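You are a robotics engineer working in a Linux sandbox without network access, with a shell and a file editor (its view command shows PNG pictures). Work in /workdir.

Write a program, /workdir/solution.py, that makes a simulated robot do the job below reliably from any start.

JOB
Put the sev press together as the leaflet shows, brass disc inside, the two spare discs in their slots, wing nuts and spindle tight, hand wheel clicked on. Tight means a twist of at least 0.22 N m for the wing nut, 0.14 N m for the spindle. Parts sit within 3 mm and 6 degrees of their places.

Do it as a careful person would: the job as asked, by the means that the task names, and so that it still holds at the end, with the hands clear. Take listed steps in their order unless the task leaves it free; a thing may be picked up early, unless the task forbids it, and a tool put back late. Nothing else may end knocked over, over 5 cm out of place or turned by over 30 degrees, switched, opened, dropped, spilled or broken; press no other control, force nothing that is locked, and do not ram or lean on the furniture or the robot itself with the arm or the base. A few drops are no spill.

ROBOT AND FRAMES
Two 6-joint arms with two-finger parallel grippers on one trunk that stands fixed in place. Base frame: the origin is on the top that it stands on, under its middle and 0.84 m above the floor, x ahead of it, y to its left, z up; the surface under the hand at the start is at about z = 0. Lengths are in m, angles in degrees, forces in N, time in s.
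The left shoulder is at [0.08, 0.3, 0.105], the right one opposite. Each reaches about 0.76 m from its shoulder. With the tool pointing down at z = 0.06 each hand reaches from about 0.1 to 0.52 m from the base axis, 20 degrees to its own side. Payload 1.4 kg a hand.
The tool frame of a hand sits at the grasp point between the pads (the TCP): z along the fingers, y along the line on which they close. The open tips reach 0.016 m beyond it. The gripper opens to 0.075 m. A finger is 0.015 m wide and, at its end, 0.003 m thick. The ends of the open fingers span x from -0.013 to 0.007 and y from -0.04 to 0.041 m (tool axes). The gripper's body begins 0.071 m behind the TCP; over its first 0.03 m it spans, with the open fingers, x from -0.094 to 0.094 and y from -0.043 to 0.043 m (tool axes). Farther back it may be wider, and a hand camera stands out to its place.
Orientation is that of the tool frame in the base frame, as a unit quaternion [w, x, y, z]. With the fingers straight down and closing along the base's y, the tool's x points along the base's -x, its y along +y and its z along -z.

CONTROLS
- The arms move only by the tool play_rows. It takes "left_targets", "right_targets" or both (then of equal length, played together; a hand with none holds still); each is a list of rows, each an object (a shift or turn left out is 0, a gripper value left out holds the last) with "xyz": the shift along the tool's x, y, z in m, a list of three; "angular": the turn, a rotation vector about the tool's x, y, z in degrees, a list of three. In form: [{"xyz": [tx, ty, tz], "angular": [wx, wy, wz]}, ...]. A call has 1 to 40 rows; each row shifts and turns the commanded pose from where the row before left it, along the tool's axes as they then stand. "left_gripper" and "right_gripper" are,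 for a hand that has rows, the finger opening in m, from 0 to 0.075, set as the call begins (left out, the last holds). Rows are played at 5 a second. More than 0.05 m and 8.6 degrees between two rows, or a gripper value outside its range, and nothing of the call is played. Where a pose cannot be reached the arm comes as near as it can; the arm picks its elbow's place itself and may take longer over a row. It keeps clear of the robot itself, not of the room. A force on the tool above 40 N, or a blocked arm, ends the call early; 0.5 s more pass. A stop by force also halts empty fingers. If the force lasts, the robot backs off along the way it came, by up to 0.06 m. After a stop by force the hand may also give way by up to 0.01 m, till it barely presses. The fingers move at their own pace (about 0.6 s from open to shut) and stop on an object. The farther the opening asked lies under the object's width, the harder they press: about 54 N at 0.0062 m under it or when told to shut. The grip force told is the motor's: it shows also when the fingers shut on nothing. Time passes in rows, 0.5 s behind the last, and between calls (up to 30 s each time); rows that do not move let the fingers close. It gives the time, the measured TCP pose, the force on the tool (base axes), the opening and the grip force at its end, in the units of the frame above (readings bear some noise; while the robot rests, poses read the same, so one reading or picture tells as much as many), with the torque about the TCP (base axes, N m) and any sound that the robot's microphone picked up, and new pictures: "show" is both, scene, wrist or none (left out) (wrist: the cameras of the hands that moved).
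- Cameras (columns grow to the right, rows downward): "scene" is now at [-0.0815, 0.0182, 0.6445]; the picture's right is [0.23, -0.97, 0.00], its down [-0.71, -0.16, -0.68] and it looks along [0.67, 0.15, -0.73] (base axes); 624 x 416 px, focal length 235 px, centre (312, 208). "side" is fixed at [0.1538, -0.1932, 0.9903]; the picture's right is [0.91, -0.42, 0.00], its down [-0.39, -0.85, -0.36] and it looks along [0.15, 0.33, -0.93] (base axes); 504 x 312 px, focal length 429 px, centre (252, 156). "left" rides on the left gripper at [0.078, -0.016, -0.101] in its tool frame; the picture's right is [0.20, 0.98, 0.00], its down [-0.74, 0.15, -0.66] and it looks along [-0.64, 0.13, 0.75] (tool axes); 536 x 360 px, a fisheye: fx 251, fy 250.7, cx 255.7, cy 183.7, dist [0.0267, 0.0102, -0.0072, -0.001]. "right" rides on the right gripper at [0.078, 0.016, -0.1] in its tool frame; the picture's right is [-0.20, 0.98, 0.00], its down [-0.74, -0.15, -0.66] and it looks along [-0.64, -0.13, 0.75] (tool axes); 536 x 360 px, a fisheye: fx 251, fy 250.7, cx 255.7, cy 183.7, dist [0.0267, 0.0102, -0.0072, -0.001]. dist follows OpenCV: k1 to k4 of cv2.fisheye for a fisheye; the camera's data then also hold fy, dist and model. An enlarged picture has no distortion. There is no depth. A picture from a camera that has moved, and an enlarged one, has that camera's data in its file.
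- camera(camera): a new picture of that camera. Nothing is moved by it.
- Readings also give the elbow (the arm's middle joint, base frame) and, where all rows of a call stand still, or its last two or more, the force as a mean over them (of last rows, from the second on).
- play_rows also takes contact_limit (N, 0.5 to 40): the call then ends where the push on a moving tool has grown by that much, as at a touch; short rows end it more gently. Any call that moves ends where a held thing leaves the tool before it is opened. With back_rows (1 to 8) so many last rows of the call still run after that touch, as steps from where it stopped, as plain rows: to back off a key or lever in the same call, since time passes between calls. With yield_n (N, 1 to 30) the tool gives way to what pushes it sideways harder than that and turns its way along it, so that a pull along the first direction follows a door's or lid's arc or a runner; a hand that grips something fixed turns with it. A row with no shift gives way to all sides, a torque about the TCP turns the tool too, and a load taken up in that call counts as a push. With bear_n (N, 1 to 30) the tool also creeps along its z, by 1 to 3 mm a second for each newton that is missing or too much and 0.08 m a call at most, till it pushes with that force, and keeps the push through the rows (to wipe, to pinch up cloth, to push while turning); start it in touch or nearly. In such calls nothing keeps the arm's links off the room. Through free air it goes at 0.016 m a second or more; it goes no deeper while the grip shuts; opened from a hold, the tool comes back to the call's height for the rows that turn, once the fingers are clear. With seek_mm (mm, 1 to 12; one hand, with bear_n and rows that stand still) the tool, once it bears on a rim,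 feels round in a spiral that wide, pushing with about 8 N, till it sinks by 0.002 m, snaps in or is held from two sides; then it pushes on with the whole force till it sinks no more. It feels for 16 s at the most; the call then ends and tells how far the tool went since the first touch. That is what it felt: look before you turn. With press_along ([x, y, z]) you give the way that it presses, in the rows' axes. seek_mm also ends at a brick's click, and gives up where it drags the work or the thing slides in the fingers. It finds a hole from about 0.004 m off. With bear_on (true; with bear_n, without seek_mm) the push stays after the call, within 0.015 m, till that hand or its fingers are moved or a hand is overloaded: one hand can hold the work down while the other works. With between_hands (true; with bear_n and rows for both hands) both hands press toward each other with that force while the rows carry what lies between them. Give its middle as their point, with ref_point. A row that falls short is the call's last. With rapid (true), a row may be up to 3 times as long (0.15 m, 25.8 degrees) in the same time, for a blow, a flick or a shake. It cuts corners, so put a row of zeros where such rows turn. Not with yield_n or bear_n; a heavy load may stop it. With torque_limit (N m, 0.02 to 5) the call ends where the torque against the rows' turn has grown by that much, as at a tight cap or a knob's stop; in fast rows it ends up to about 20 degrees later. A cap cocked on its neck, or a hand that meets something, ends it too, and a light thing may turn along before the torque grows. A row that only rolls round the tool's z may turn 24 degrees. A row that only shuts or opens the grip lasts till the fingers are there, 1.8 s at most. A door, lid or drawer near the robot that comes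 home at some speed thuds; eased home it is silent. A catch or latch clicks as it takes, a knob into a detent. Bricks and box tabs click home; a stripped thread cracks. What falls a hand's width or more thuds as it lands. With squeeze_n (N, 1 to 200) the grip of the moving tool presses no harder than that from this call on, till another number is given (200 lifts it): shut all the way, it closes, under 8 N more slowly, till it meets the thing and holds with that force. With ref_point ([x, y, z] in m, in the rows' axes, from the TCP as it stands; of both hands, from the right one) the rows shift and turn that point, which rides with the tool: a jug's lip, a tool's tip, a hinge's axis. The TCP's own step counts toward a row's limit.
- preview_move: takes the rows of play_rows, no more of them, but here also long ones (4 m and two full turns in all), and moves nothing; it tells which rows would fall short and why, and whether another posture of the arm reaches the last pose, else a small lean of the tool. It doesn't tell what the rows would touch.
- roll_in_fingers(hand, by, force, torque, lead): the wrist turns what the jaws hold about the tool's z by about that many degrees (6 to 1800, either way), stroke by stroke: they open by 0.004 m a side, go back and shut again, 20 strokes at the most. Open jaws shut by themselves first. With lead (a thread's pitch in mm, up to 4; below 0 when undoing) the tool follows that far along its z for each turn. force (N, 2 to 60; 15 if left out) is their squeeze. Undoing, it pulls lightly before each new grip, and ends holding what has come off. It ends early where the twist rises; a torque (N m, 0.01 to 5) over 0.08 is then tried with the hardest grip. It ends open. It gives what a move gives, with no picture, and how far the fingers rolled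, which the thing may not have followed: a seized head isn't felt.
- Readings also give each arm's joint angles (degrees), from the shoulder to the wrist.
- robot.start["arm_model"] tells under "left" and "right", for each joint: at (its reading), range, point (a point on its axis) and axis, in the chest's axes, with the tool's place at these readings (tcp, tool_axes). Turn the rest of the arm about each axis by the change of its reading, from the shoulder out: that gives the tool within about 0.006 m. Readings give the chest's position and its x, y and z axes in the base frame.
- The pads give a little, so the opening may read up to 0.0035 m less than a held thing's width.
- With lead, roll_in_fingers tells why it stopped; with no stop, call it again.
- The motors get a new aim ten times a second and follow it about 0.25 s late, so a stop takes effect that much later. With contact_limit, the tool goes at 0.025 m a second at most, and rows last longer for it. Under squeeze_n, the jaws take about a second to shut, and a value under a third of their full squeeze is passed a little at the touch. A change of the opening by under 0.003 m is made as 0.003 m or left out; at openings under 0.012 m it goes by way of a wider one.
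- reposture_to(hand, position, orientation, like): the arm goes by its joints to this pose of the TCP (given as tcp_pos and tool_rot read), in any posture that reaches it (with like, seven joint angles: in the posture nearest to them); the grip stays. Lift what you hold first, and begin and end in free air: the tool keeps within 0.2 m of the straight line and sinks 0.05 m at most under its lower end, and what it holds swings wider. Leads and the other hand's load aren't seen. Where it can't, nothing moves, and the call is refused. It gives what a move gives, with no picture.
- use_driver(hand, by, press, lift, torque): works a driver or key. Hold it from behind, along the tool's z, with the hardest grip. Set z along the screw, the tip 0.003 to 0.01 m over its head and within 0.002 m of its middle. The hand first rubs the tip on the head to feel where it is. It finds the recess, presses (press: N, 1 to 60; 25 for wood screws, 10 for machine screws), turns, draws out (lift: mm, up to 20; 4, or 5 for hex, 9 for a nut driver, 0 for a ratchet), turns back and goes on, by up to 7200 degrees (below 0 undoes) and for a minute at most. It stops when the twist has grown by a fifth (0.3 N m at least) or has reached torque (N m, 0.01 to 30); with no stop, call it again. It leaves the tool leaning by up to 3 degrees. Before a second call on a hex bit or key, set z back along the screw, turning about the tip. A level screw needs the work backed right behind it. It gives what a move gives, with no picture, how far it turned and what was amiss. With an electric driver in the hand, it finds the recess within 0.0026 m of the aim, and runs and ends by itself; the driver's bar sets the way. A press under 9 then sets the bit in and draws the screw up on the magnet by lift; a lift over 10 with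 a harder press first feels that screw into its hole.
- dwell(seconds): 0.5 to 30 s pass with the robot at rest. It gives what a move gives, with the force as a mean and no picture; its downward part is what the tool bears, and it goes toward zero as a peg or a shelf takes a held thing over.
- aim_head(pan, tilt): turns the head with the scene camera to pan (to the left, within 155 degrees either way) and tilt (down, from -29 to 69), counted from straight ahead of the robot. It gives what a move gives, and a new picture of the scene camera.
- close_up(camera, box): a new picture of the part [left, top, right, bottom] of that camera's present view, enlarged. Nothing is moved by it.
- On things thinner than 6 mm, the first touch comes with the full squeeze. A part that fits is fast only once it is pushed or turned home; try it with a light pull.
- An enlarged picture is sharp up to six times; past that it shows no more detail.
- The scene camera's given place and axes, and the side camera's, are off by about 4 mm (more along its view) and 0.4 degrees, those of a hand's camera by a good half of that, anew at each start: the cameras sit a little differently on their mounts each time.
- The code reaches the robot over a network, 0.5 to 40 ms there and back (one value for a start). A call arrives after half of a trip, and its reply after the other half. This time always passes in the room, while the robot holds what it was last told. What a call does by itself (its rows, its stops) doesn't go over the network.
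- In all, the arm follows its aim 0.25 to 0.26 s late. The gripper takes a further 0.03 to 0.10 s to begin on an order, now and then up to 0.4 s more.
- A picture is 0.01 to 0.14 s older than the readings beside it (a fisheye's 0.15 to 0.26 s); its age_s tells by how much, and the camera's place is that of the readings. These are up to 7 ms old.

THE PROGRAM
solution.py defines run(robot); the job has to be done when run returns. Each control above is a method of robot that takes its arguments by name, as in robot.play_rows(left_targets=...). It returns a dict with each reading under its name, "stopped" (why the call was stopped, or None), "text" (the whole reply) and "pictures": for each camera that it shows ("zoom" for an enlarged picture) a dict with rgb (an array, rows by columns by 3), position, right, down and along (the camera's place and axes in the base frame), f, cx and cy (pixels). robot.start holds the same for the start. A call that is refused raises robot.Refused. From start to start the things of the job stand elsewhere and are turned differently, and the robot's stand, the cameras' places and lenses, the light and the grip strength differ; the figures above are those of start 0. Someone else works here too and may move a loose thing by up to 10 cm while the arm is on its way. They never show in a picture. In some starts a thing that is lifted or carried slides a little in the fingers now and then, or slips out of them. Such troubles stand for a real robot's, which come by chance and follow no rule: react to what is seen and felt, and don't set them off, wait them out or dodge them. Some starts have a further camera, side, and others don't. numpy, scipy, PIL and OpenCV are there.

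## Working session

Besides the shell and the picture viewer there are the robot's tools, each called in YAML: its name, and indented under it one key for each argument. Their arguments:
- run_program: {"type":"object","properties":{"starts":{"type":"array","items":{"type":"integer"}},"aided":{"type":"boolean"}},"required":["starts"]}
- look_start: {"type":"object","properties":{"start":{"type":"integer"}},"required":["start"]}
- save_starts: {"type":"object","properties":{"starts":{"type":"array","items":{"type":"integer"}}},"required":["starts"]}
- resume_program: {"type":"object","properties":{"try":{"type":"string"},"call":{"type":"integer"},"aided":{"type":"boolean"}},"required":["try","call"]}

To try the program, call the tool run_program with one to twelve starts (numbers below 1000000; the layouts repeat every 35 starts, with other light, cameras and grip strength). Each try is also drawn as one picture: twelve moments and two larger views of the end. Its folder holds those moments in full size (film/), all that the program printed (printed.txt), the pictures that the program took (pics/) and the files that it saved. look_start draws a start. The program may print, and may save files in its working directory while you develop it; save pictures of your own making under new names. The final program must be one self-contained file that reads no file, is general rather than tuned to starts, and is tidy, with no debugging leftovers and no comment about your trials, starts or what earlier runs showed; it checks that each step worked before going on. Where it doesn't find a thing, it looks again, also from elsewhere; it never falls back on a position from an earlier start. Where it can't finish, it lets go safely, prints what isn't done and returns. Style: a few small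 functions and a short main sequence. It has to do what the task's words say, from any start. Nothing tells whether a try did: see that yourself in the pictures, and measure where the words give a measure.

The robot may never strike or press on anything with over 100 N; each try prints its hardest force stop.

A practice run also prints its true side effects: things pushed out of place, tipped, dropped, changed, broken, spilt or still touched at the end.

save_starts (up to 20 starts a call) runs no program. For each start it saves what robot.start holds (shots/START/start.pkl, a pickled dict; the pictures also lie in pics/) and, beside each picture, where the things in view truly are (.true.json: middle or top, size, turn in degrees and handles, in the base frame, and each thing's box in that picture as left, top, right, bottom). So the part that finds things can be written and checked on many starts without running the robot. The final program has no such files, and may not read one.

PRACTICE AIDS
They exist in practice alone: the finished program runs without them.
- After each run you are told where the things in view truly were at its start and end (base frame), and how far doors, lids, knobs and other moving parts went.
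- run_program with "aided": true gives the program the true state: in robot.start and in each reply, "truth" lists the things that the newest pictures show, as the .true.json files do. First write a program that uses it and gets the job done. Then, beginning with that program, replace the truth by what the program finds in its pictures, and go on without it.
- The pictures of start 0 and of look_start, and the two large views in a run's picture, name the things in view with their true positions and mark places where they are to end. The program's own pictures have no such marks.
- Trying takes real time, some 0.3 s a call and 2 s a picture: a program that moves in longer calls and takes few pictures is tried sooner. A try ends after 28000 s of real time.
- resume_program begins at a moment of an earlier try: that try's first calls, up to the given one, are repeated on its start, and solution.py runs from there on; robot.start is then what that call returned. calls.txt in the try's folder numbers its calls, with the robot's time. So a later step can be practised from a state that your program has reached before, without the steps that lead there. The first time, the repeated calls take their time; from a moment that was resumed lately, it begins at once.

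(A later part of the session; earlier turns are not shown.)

run_program:
  starts: [0]
  aided: true

```text
start 0: the program ran to its end; ended at 1 s after 13 calls; force stops 0; side effects: none; picture: runs/003_start0/film.png
truly, at the start (base frame, m): press base middle [0.369, 0.083, 0.092], turned -90.0 degrees; catch bowl middle [0.256, 0.377, 0.021], turned -90.0 degrees; black spacer middle [0.341, 0.382, 0.033], turned -90.0 degrees; black spacer middle [0.341, 0.327, 0.033], turned -90.0 degrees; disc cradle middle [0.491, 0.318, 0.026], turned -90.0 degrees; brass sev disc middle [0.413, 0.388, 0.018], turned -90.0 degrees; steel star disc middle [0.418, 0.218, 0.033], turned -180.0 degrees; copper ribbon disc middle [0.418, 0.258, 0.033], turned -180.0 degrees; red sealing ring middle [0.413, 0.318, 0.018], turned -90.0 degrees; brass barrel middle [0.256, 0.277, 0.043], turned -90.0 degrees; piston middle [0.249, 0.2, 0.035], turned -90.0 degrees; top bridge middle [0.492, 0.088, 0.025], turned -90.0 degrees; wing nut middle [0.25, 0.057, 0.018], turned 0.0 degrees; wing nut middle [0.25, 0.007, 0.018], turned 0.0 degrees; spindle middle [0.341, 0.267, 0.039], turned -90.0 degrees; black hand wheel middle [0.25, 0.124, 0.02], turned -90.0 degrees
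truly, at the end (base frame, m): press base middle [0.369, 0.083, 0.092], turned -90.0 degrees; catch bowl middle [0.256, 0.377, 0.021], turned -90.0 degrees; black spacer middle [0.341, 0.382, 0.033], turned -90.0 degrees; black spacer middle [0.341, 0.327, 0.033], turned -90.0 degrees; disc cradle middle [0.491, 0.318, 0.026], turned -90.0 degrees; brass sev disc middle [0.413, 0.388, 0.018], turned -90.0 degrees; steel star disc middle [0.418, 0.218, 0.033], turned -180.0 degrees; copper ribbon disc middle [0.418, 0.258, 0.033], turned -180.0 degrees; red sealing ring middle [0.413, 0.318, 0.018], turned -90.0 degrees; brass barrel middle [0.256, 0.277, 0.043], turned -90.0 degrees; piston middle [0.249, 0.2, 0.035], turned -90.0 degrees; top bridge middle [0.492, 0.088, 0.025], turned -90.0 degrees; wing nut middle [0.25, 0.057, 0.018], turned 0.0 degrees; wing nut middle [0.25, 0.007, 0.018], turned 0.0 degrees; spindle middle [0.341, 0.267, 0.039], turned -90.0 degrees; black hand wheel middle [0.25, 0.124, 0.02], turned -90.0 degrees
 a turn about the tool's z of": [110.0, -130.0], 'chest position': [0.0001, 0.0001, 0.105], 'chest axes': [[1.0, 0.0, 0.0], [0.0, 1.0, 0.0], [0.0, 0.0, 1.0]], 'head pan, tilt': [13.0, 46.8], 'truth': [{'name': 'press base', 'centre': [0.369, 0.083, 0.092], 'size': [0.17, 0.115, 0.169], 'yaw': -90.0, 'tilt': 0, 'foot_top_z': [0.008, 0.177]}, {'name': 'catch bowl', 'centre': [0.256, 0.377, 0.021], 'size': [0.072, 0.07, 0.027], 'yaw': -90.0, 'tilt': 0, 'foot_top_z': [0.008, 0.035]}, {'name': 'black spacer', 'centre': [0.341, 0.382, 0.033], 'size': [0.02, 0.019, 0.05], 'yaw': -90.0, 'tilt': 0, 'foot_top_z': [0.008, 0.058]}, {'name': 'black spacer', 'centre': [0.341, 0.327, 0.033], 'size': [0.02, 0.019, 0.05], 'yaw': -90.0, 'tilt': 0, 'foot_top_z':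 [0.008, 0.058]}, {'name': 'disc cradle', 'centre': [0.491, 0.318, 0.026], 'size': [0.152, 0.06, 0.019], 'yaw': -90.0, 'tilt': 0, 'foot_top_z': [0.016, 0.035]}, {'name': 'brass sev disc', 'centre': [0.413, 0.388, 0.018], 'size': [0.051, 0.051, 0.003], 'yaw': -90.0, 'tilt': 0, 'foot_top_z': [0.016, 0.019]}, {'name': 'steel star disc', 'centre': [0.418, 0.218, 0.033], 'size': [0.051, 0.051, 0.003], 'yaw': -180.0, 'tilt': 90, 'foot_top_z': [0.006, 0.061]}, {'name': 'copper ribbon disc', 'centre': [0.418, 0.258, 0.033], 'size': [0.051, 0.051, 0.003], 'yaw': -180.0, 'tilt': 90, 'foot_top_z': [0.006, 0.061]}, {'name': 'red sealing ring', 'centre': [0.413, 0.318, 0.018], 'size': [0.051, 0.051, 0.004], 'yaw': -90.0, 'tilt': 0, 'foot_top_z': [0.016, 0.02]}, {'name': 'brass barrel', 'centre': [0.256, 0.277, 0.043], 'size': [0.051, 0.051, 0.069], 'yaw': -90.0, 'tilt': 0, 'foot_top_z': [0.008, 0.077]}, {'name': 'piston', 'centre': [0.249, 0.2, 0.035], 'size': [0.042, 0.042, 0.054], 'yaw': -90.0, 'tilt': 0, 'foot_top_z': [0.008, 0.062]}, {'name': 'top bridge', 'centre': [0.492, 0.088, 0.025], 'size': [0.152, 0.052, 0.018], 'yaw': -90.0, 'tilt': 0, 'foot_top_z': [0.016, 0.034]}, {'name': 'wing nut', 'centre': [0.25, 0.057, 0.018], 'size': [0.035, 0.015, 0.021], 'yaw': 0.0, 'tilt': 0, 'foot_top_z': [0.008, 0.029]}, {'name': 'wing nut', 'centre': [0.25, 0.007, 0.018], 'size': [0.035, 0.015, 0.021], 'yaw': 0.0, 'tilt': 0, 'foot_top_z': [0.008, 0.029]}, {'name': 'spindle', 'centre': [0.341, 0.267, 0.039], 'size': [0.028, 0.028, 0.061], 'yaw': -90.0, 'tilt': 0, 'foot_top_z': [0.009, 0.07]}, {'name': 'black hand wheel', 'centre': [0.25, 0.124, 0.02], 'size': [0.045, 0.045, 0.023], 'yaw': -90.0, 'tilt': 0, 'foot_top_z': [0.008, 0.031]}]}
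```

```bash
cd /workdir; ls -R runs/003_start0; head -c 5000 runs/003_start0/printed.txt; cat runs/003_start0/calls.txt
```

```text
runs/003_start0:
calls.txt
film
film.png
pics
printed.txt
solution.py

runs/003_start0/film:
00_0s.png
01_0s.png
02_0s.png
03_1s.png
04_1s.png
05_1s.png
06_1s.png
07_1s.png
08_1s.png
09_1s.png
10_1s.png
11_1s.png

runs/003_start0/pics:
000_left.json
000_left.png
000_right.json
000_right.png
000_scene.json
000_scene.png
000_side.json
000_side.png
001_zoom.json
001_zoom.png
002_zoom.json
002_zoom.png
003_zoom.json
003_zoom.png
004_zoom.json
004_zoom.png
005_zoom.json
005_zoom.png
006_left.json
006_left.png
006_scene.json
006_scene.png
007_zoom.json
007_zoom.png
008_zoom.json
008_zoom.png
009_zoom.json
009_zoom.png
010_zoom.json
010_zoom.png
011_zoom.json
011_zoom.png
012_zoom.json
012_zoom.png
013_zoom.json
013_zoom.png
4.62 times; it has an f, cx and cy of its own
{'position': array([-0.0815,  0.0182,  0.6445]), 'right': array([ 0.2257, -0.9742,  0.    ]), 'down': array([-0.7105, -0.1646, -0.6841]), 'along': array([ 0.6665,  0.1544, -0.7294]), 'f': 1087.9, 'cx': 298.1, 'cy': 499.2, 'age_s': 0.032, 'rgb': (416, 624, 3)}
{'position': array([0.3215, 0.2802, 0.2253]), 'right': array([-2.004e-01,  9.797e-01, -1.000e-04]), 'down': array([0.7544, 0.1545, 0.638 ]), 'along': array([ 0.6251,  0.1278, -0.77  ]), 'f': 360.2, 'cx': 195.2, 'cy': 428.0, 'age_s': 0.16, 'rgb': (536, 536, 3)}
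time: 1.2
left_tcp_pos: [0.3592, 0.3365, 0.1609]
left_tool_rot: [-0.012, 0.001, 1.0, -0.003]
left_wrist_force: [1.1, 0.0, -0.5]
left_wrist_torque: [0.0, -0.01, 0.02]
left_grip_width: 0.0749
left_grip_force: 0.0
left_joint angles: [-6.1, 18.2, 0.0, 75.4, 87.8, 89.9, -6.2]
left_elbow: [0.1619, 0.311, 0.3561]
left hand out of reach, approached as far as the arm can: row 3 (row 3: joint 4 at its end (1 is at the shoulder); short by 0.035 m and 0.0 degrees)
right_tcp_pos: [0.3989, -0.2978, 0.127]
right_tool_rot: [-0.01, -0.007, 1.0, 0.002]
right_wrist_force: [0.0, 0.3, -0.3]
right_wrist_torque: [0.0, 0.01, 0.03]
right_grip_width: 0.0749
right_grip_force: 0.0
right_joint angles: [0.4, 26.2, 0.0, 72.0, 82.9, 89.8, -0.4]
right_elbow: [0.196, -0.299, 0.342]
left joints allow a turn about the tool's z of: [110.0, -130.0]
chest position: [0.0001, 0.0001, 0.105]
chest axes: [[1.0, 0.0, 0.0], [0.0, 1.0, 0.0], [0.0, 0.0, 1.0]]
head pan, tilt: [13.0, 46.8]
{'stopped': None, 'time': 1.2, 'left_tcp_pos': [0.3592, 0.3365, 0.1609], 'left_tool_rot': [-0.012, 0.001, 1.0, -0.003], 'left_wrist_force': [1.1, 0.0, -0.5], 'left_wrist_torque': [0.0, -0.01, 0.02], 'left_grip_width': 0.0749, 'left_grip_force': 0.0, 'left_joint angles': [-6.1, 18.2, 0.0, 75.4, 87.8, 89.9, -6.2], 'left_elbow': [0.1619, 0.311, 0.3561], 'left hand out of reach, approached as far as the arm can': 'row 3 (row 3: joint 4 at its end (1 is at the shoulder); short by 0.035 m and 0.0 degrees)', 'right_tcp_pos': [0.3989, -0.2978, 0.127], 'right_tool_rot': [-0.01, -0.007, 1.0, 0.002], 'right_wrist_force': [0.0, 0.3, -0.3], 'right_wrist_torque': [0.0, 0.01, 0.03], 'right_grip_width': 0.0749, 'right_grip_force': 0.0, 'right_joint angles': [0.4, 26.2, 0.0, 72.0, 82.9, 89.8, -0.4], 'right_elbow': [0.196, -0.299, 0.342], "left joints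 allow a turn about the tool's z of": [110.0, -130.0], 'chest position': [0.0001, 0.0001, 0.105], 'chest axes': [[1.0, 0.0, 0.0], [0.0, 1.0, 0.0], [0.0, 0.0, 1.0]], 'head pan, tilt': [13.0, 46.8], 'truth': [{'name': 'press base', 'centre': [0.369, 0.083, 0.092], 'size': [0.17, 0.115, 0.169], 'yaw': -90.0, 'tilt': 0, 'foot_top_z': [0.008, 0.177]}, {'name': 'catch bowl', 'centre': [0.256, 0.377, 0.021], 'size': [0.072, 0.07, 0.027], 'yaw': -90.0, 'tilt': 0, 'foot_top_z': [0.008, 0.035]}, {'name': 'black spacer', 'centre': [0.341, 0.382, 0.033], 'size': [0.02, 0.019, 0.05], 'yaw': -90.0, 'tilt': 0, 'foot_top_z': [0.008, 0.058]}, {'name': 'black spacer', 'centre': [0.341, 0.327, 0.033], 'size': [0.02, 0.019, 0.05], 'yaw': -90.0, 'tilt': 0, 'foot_top_z': [0.008, 0.058]}, {'name': 'disc cradle', 'centre': [0.491, 0.318, 0.026], 'size': [0.152, 0.06, 0.019], 'yaw': -90.0, 'tilt': 0, 'foot_top_z': [0.016, 0.035]}, {'name': 'brass sev disc', 'centre': [0.413, 0.388, 0.018], 'size': [0.051, 0.051, 0.003], 'yaw': -90.0, 'tilt': 0, 'foot_top_z': [0.016, 0.019]}, {'name': 'steel star disc', 'centre': [0.418, 0.218, 0.033], 'size': [0.051, 0.051, 0.003], 'yaw': -180.0, 'tilt': 90, 'foot_top_z': [0.006, 0.061]}, {'name': 'copper ribbon disc', 'centre': [0.418, 0.258, 0.033], 'size': [0.051, 0.051, 0.003], 'yaw': -180.0, 'tilt': 90, 'foot_top_z': [0.006, 0.061]}, {'name': 'red sealing ring', 'centre': [0.413, 0.318, 0.018], 'size': [0.051, 0.051, 0.004], 'yaw': -90.0, 'tilt': 0, 'foot_top_z': [0.016, 0.02]}, {'name': 'brass barrel', 'centre': [0.256, 0.277, 0.043], 'size': [0.051, 0.051, 0.069], 'yaw': -90.0, 'tilt': 0, 'foot_top_z': [0.008, 0.077]}, {'name': 'piston', 'centre': [0.249, 0.2, 0.035], 'size': [0.042, 0.042, 0.054], 'yaw': -90.0, 'tilt': 0, 'foot_top_z': [0.008, 0.062]}, {'name':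 'top bridge', 'centre': [0.492, 0.088, 0.025], 'size': [0.152, 0.052, 0.018], 'yaw': -90.0, 'tilt': 0, 'foot_top_z': [0.016, 0.034]}, {'name': 'wing nut', 'centre': [0.25, 0.057, 0.018], 'size': [0.035, 0.015, 0.021], 'yaw': 0.0, 'tilt': 0, 'foot_top_z': [0.008, 0.029]}, {'name': 'wing nut', 'centre': [0.25, 0.007, 0.018], 'size': [0.035, 0.015, 0.021], 'yaw': 0.0, 'tilt': 0, 'foot_top_z': [0.008, 0.029]}, {'name': 'spindle', 'centre': [0.341, 0.267, 0.039], 'size': [0.028, 0.028, 0.061], 'yaw': -90.0, 'tilt': 0, 'foot_top_z': [0.009, 0.07]}, {'name': 'black hand wheel', 'centre': [0.25, 0.124, 0.02], 'size': [0.045, 0.045, 0.023], 'yaw': -90.0, 'tilt': 0, 'foot_top_z': [0.008, 0.031]}]}
1 0.0 s close_up
2 0.0 s close_up
3 0.1 s close_up
4 0.1 s close_up
5 0.1 s close_up
6 1.2 s play_rows
7 1.2 s close_up
8 1.3 s close_up
9 1.3 s close_up
10 1.3 s close_up
11 1.3 s close_up
12 1.3 s close_up
13 1.4 s close_up
```

View /workdir/runs/003_start0/film.png

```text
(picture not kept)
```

```bash
cd /workdir; mkdir -p tmp; cat > mont.py <<'EOF'
import sys, cv2, numpy as np
def mont(ims, cols, scale=1.0, labels=None):
    h=max(i.shape[0] for i in ims); w=max(i.shape[1] for i in ims)
    rows=(len(ims)+cols-1)//cols
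    M=np.zeros((rows*h,cols*w,3),np.uint8)
    for k,i in enumerate(ims):
        r,c=divmod(k,cols); M[r*h:r*h+i.shape[0],c*w:c*w+i.shape[1]]=i
    if scale!=1: M=cv2.resize(M,None,fx=scale,fy=scale,interpolation=cv2.INTER_AREA if scale<1 else cv2.INTER_CUBIC)
    if labels:
        for k,l in enumerate(labels):
            r,c=divmod(k,cols); cv2.putText(M,str(l),(int(c*w*scale)+3,int(r*h*scale)+14),0,0.45,(0,255,255),1)
    return M
if __name__=='__main__':
    out=sys.argv[1]; cols=int(sys.argv[2]); sc=float(sys.argv[3]); fs=sys.argv[4:]
    cv2.imwrite(out,mont([cv2.imread(f) for f in fs],cols,sc,[f.split('/')[-1][:-4] for f in fs]))
EOF
P=runs/003_start0/pics; python3 mont.py tmp/a.png 2 1.3 $P/008_zoom.png $P/009_zoom.png $P/010_zoom.png $P/011_zoom.png; python3 mont.py tmp/b.png 2 1.2 $P/012_zoom.png $P/013_zoom.png $P/005_zoom.png $P/002_zoom.png
```

```text
(no output)
```

View /workdir/tmp/a.png

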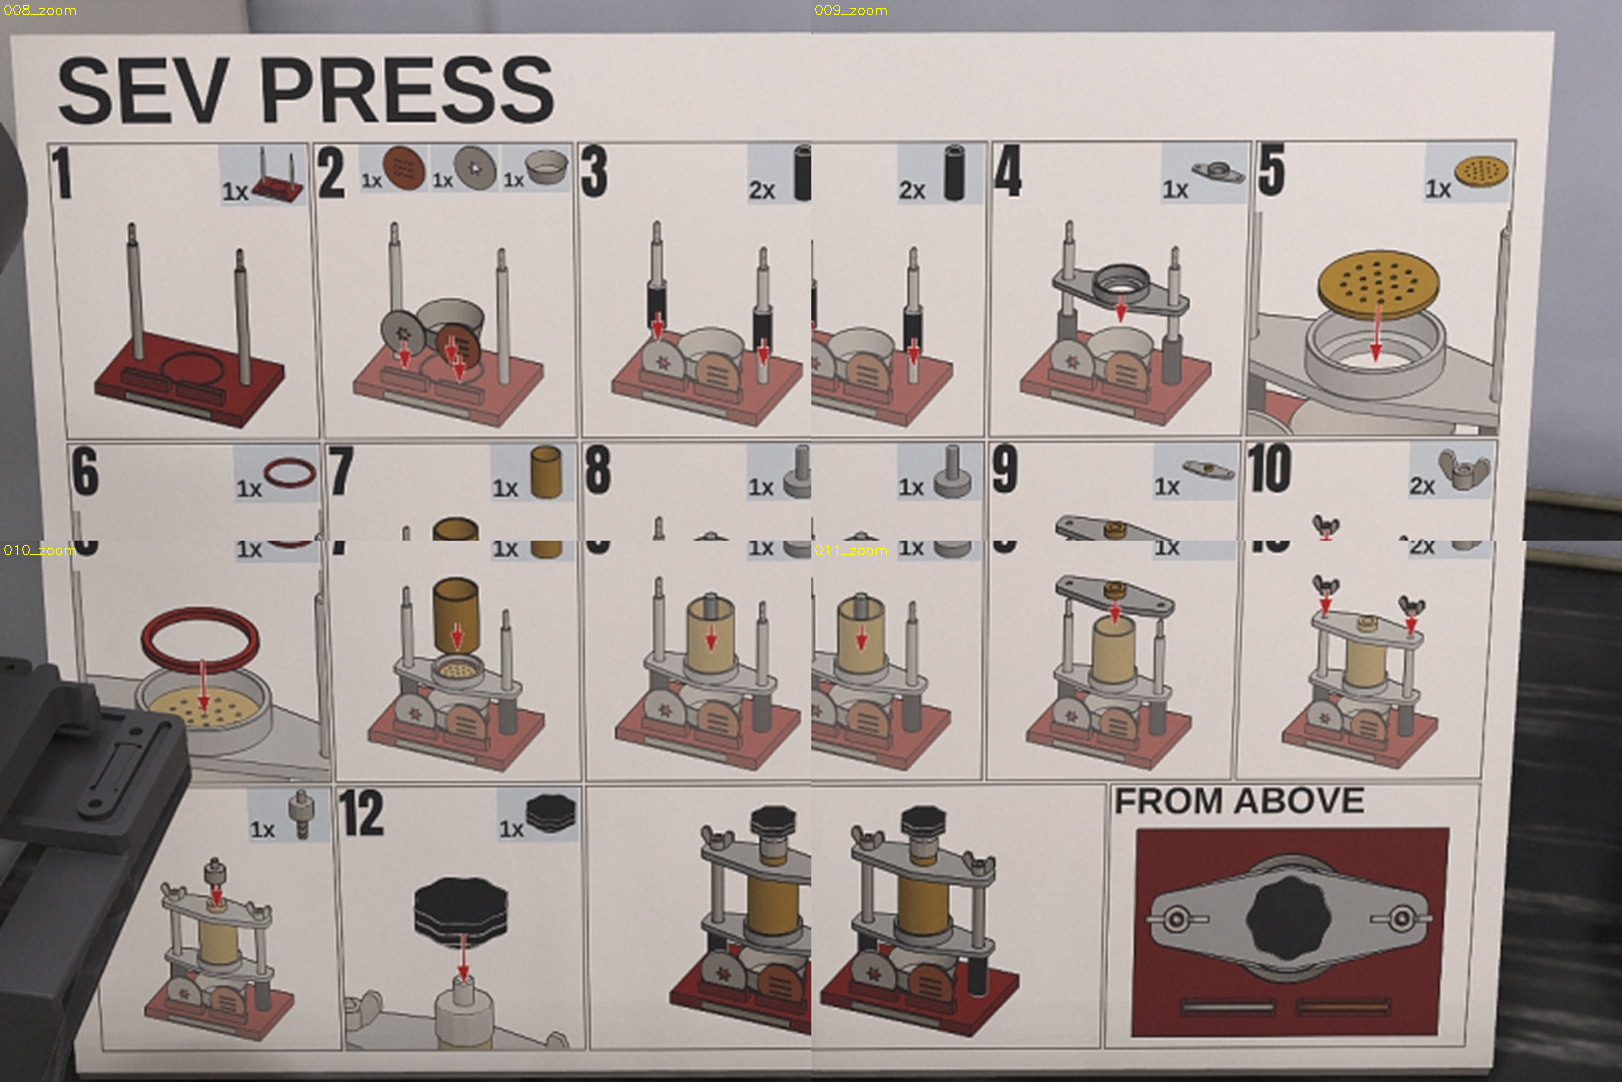

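View /workdir/tmp/b.png

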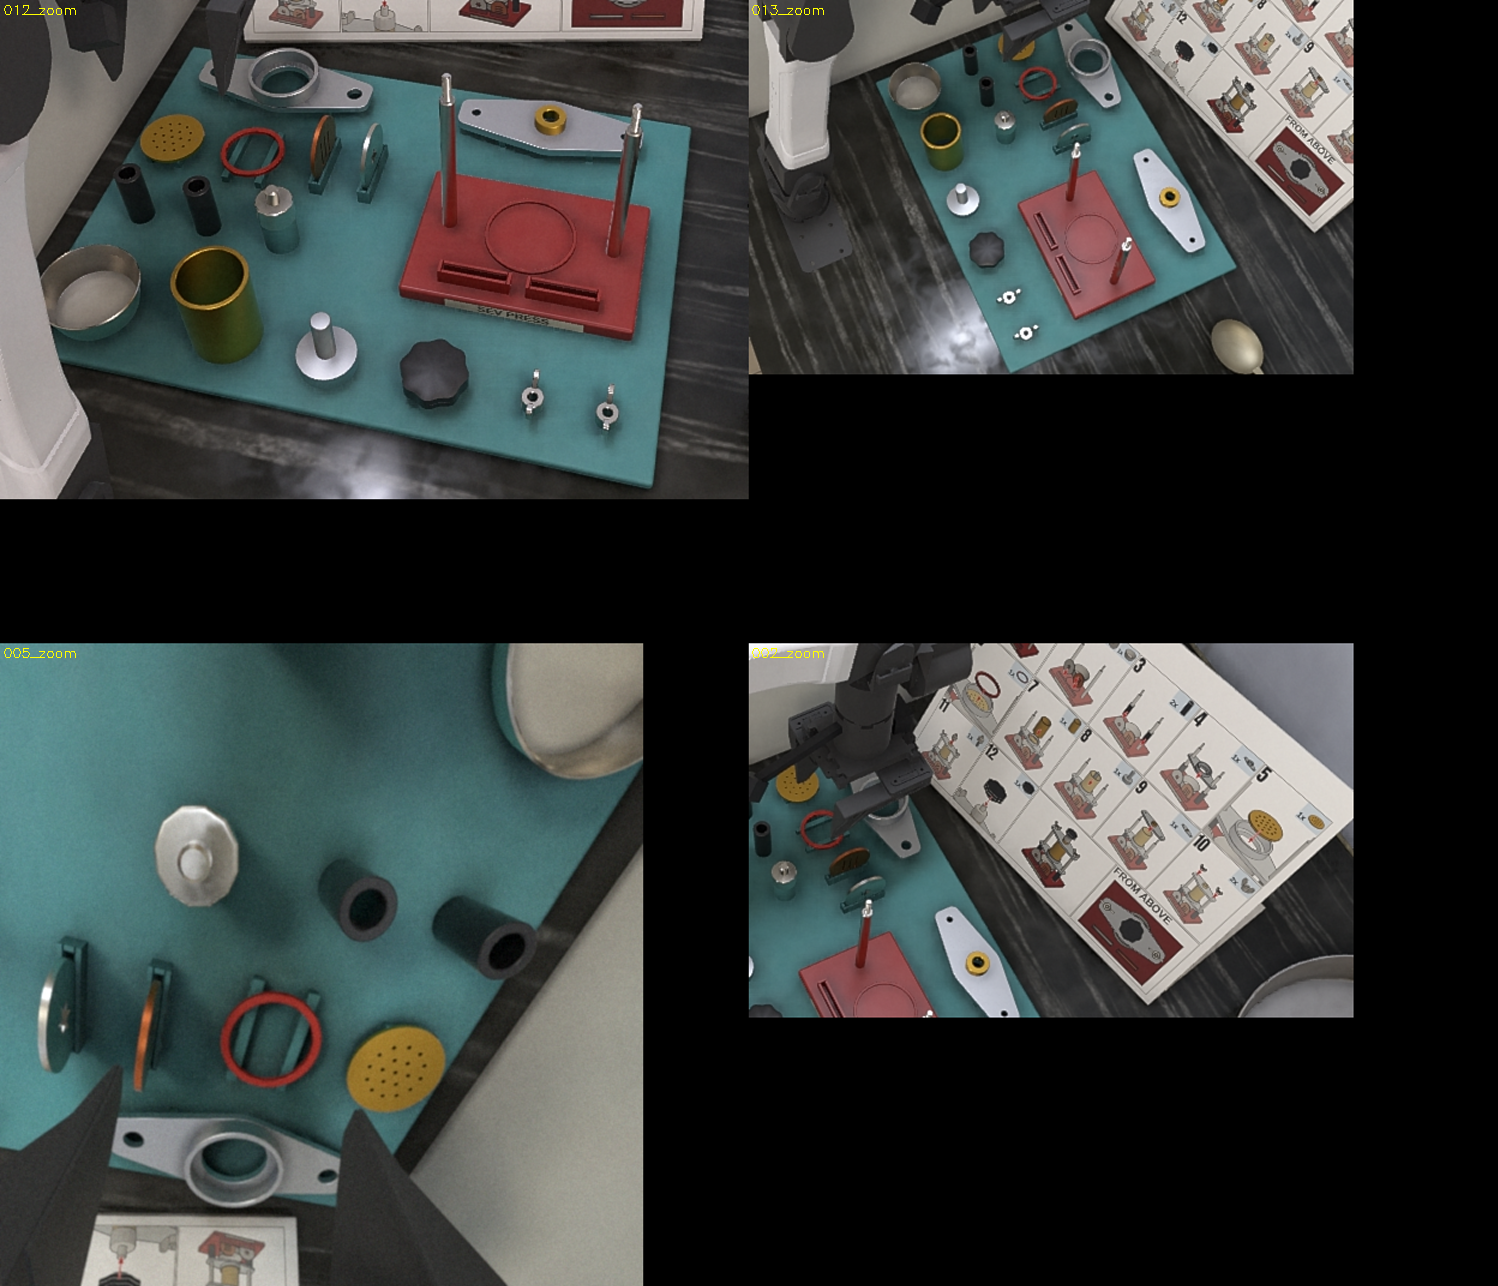

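```bash
cd /workdir; python3 mont.py tmp/a.png 4 0.75 $(for s in $(seq 1 20); do echo shots/$s/pics/000_scene.png; done); python3 mont.py tmp/b.png 4 0.8 $(for s in $(seq 1 16); do echo shots/$s/pics/000_left.png; done); python3 - <<'EOF'
import pickle
for s in range(0,40,2):
    d=pickle.load(open(f'/workdir/shots/{s}/start.pkl','rb'))
    print(s,d['left_tcp_pos'],d['right_tcp_pos'],d['head pan, tilt'],d['chest position'],{c:(p['f'],p['cx'],p['cy'],p['rgb'].shape[:2]) for c,p in d['pictures'].items() if c in('left','scene')}, d['pictures']['scene']['position'])
EOF
```

```text
0 [0.3972, 0.2965, 0.1226] [0.3989, -0.298, 0.127] [13.0, 46.8] [0.0001, 0.0001, 0.105] {'scene': (235.4, 312.0, 208.0, (416, 624)), 'left': (251.0, 255.7, 183.7, (360, 536))} [-0.0815  0.0182  0.6445]
2 [0.3987, 0.2998, 0.1192] [0.3984, -0.297, 0.1204] [17.4, 51.1] [-0.0001, 0.0002, 0.1051] {'scene': (312.1, 312.0, 208.0, (416, 624)), 'left': (251.0, 255.7, 183.7, (360, 536))} [-0.0868  0.023   0.6387]
4 [0.395, 0.2971, 0.1138] [0.398, -0.2971, 0.1205] [29.6, 56.0] [-0.0001, 0.0, 0.1051] {'scene': (237.0, 312.0, 208.0, (416, 624)), 'left': (251.0, 255.7, 183.7, (360, 536))} [-0.0976  0.0354  0.6324]
6 [0.3967, 0.2971, 0.1133] [0.3982, -0.2975, 0.1202] [33.0, 57.0] [-0.0, -0.0001, 0.1049] {'scene': (282.0, 312.0, 208.0, (416, 624)), 'left': (251.0, 255.7, 183.7, (360, 536))} [-0.1007  0.0385  0.6311]
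8 [0.3964, 0.2969, 0.1113] [0.3981, -0.2966, 0.1193] [28.3, 51.8] [-0.0001, 0.0001, 0.1049] {'scene': (297.8, 312.0, 208.0, (416, 624)), 'left': (251.0, 255.7, 183.7, (360, 536))} [-0.093   0.036   0.6379]
10 [0.3988, 0.2974, 0.1106] [0.3981, -0.2972, 0.1204] [36.7, 60.5] [-0.0, 0.0001, 0.105] {'scene': (279.0, 312.0, 208.0, (416, 624)), 'left': (251.0, 255.7, 183.7, (360, 536))} [-0.1066  0.0399  0.6269]
12 [0.3975, 0.2992, 0.1248] [0.3996, -0.2971, 0.1267] [35.2, 57.3] [-0.0001, 0.0, 0.1051] {'scene': (304.3, 312.0, 208.0, (416, 624)), 'left': (251.0, 255.7, 183.7, (360, 536))} [-0.1026  0.0406  0.6307]
14 [0.3985, 0.2988, 0.1165] [0.398, -0.2968, 0.1192] [33.2, 47.1] [0.0, 0.0001, 0.1051] {'scene': (313.6, 312.0, 208.0, (416, 624)), 'left': (251.0, 255.7, 183.7, (360, 536))} [-0.0927  0.0441  0.6441]
16 [0.3972, 0.3, 0.1059] [0.3974, -0.2971, 0.1241] [34.1, 58.3] [0.0001, -0.0, 0.105] {'scene': (287.8, 312.0, 208.0, (416, 624)), 'left': (251.0, 255.7, 183.7, (360, 536))} [-0.1027  0.0388  0.6295]
18 [0.398, 0.2964, 0.1141] [0.3976, -0.2971, 0.1218] [26.6, 47.6] [0.0001, -0.0001, 0.1051] {'scene': (311.8, 312.0, 208.0, (416, 624)), 'left': (251.0, 255.7, 183.7, (360, 536))} [-0.0885  0.0358  0.6434]
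20 [0.3967, 0.2987, 0.1131] [0.3978, -0.297, 0.1207] [30.9, 47.9] [-0.0, -0.0, 0.105] {'scene': (300.6, 312.0, 208.0, (416, 624)), 'left': (251.0, 255.7, 183.7, (360, 536))} [-0.0916  0.0409  0.6431]
22 [0.3984, 0.2971, 0.115] [0.398, -0.2974, 0.1196] [14.9, 46.8] [0.0001, 0.0, 0.1049] {'scene': (248.9, 312.0, 208.0, (416, 624)), 'left': (251.0, 255.7, 183.7, (360, 536))} [-0.082   0.0207  0.6447]
24 [0.3975, 0.2985, 0.1026] [0.3982, -0.2969, 0.1203] [39.4, 60.3] [-0.0, -0.0, 0.105] {'scene': (284.1, 312.0, 208.0, (416, 624)), 'left': (251.0, 255.7, 183.7, (360, 536))} [-0.1083  0.0425  0.6271]
26 [0.3942, 0.2968, 0.1141] [0.3977, -0.2972, 0.1207] [26.5, 58.2] [-0.0001, 0.0, 0.1052] {'scene': (298.8, 312.0, 208.0, (416, 624)), 'left': (251.0, 255.7, 183.7, (360, 536))} [-0.0979  0.0309  0.6297]
28 [0.3968, 0.2992, 0.1105] [0.3987, -0.2974, 0.1191] [20.0, 53.2] [-0.0, -0.0, 0.105] {'scene': (237.5, 312.0, 208.0, (416, 624)), 'left': (251.0, 255.7, 183.7, (360, 536))} [-0.0899  0.0255  0.6359]
30 [0.3983, 0.2979, 0.1155] [0.3992, -0.2976, 0.1271] [27.4, 48.5] [-0.0, -0.0001, 0.105] {'scene': (242.9, 312.0, 208.0, (416, 624)), 'left': (251.0, 255.7, 183.7, (360, 536))} [-0.0897  0.0364  0.6423]
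32 [0.3976, 0.2976, 0.1233] [0.3995, -0.297, 0.1268] [38.5, 53.1] [-0.0, 0.0001, 0.1049] {'scene': (322.4, 312.0, 208.0, (416, 624)), 'left': (251.0, 255.7, 183.7, (360, 536))} [-0.1015  0.0465  0.636 ]
34 [0.3984, 0.2986, 0.1116] [0.3975, -0.2971, 0.1215] [24.8, 59.9] [-0.0, -0.0001, 0.1049] {'scene': (268.5, 312.0, 208.0, (416, 624)), 'left': (251.0, 255.7, 183.7, (360, 536))} [-0.0988  0.0283  0.6277]
36 [0.3945, 0.2981, 0.1136] [0.3977, -0.2969, 0.1201] [34.9, 45.8] [-0.0, 0.0, 0.1049] {'scene': (303.2, 312.0, 208.0, (416, 624)), 'left': (251.0, 255.7, 183.7, (360, 536))} [-0.0931  0.0466  0.646 ]
38 [0.3957, 0.2964, 0.1115] [0.3984, -0.2967, 0.1191] [20.2, 49.8] [-0.0, -0.0, 0.105] {'scene': (292.5, 312.0, 208.0, (416, 624)), 'left': (251.0, 255.7, 183.7, (360, 536))} [-0.0868  0.0268  0.6404]
```

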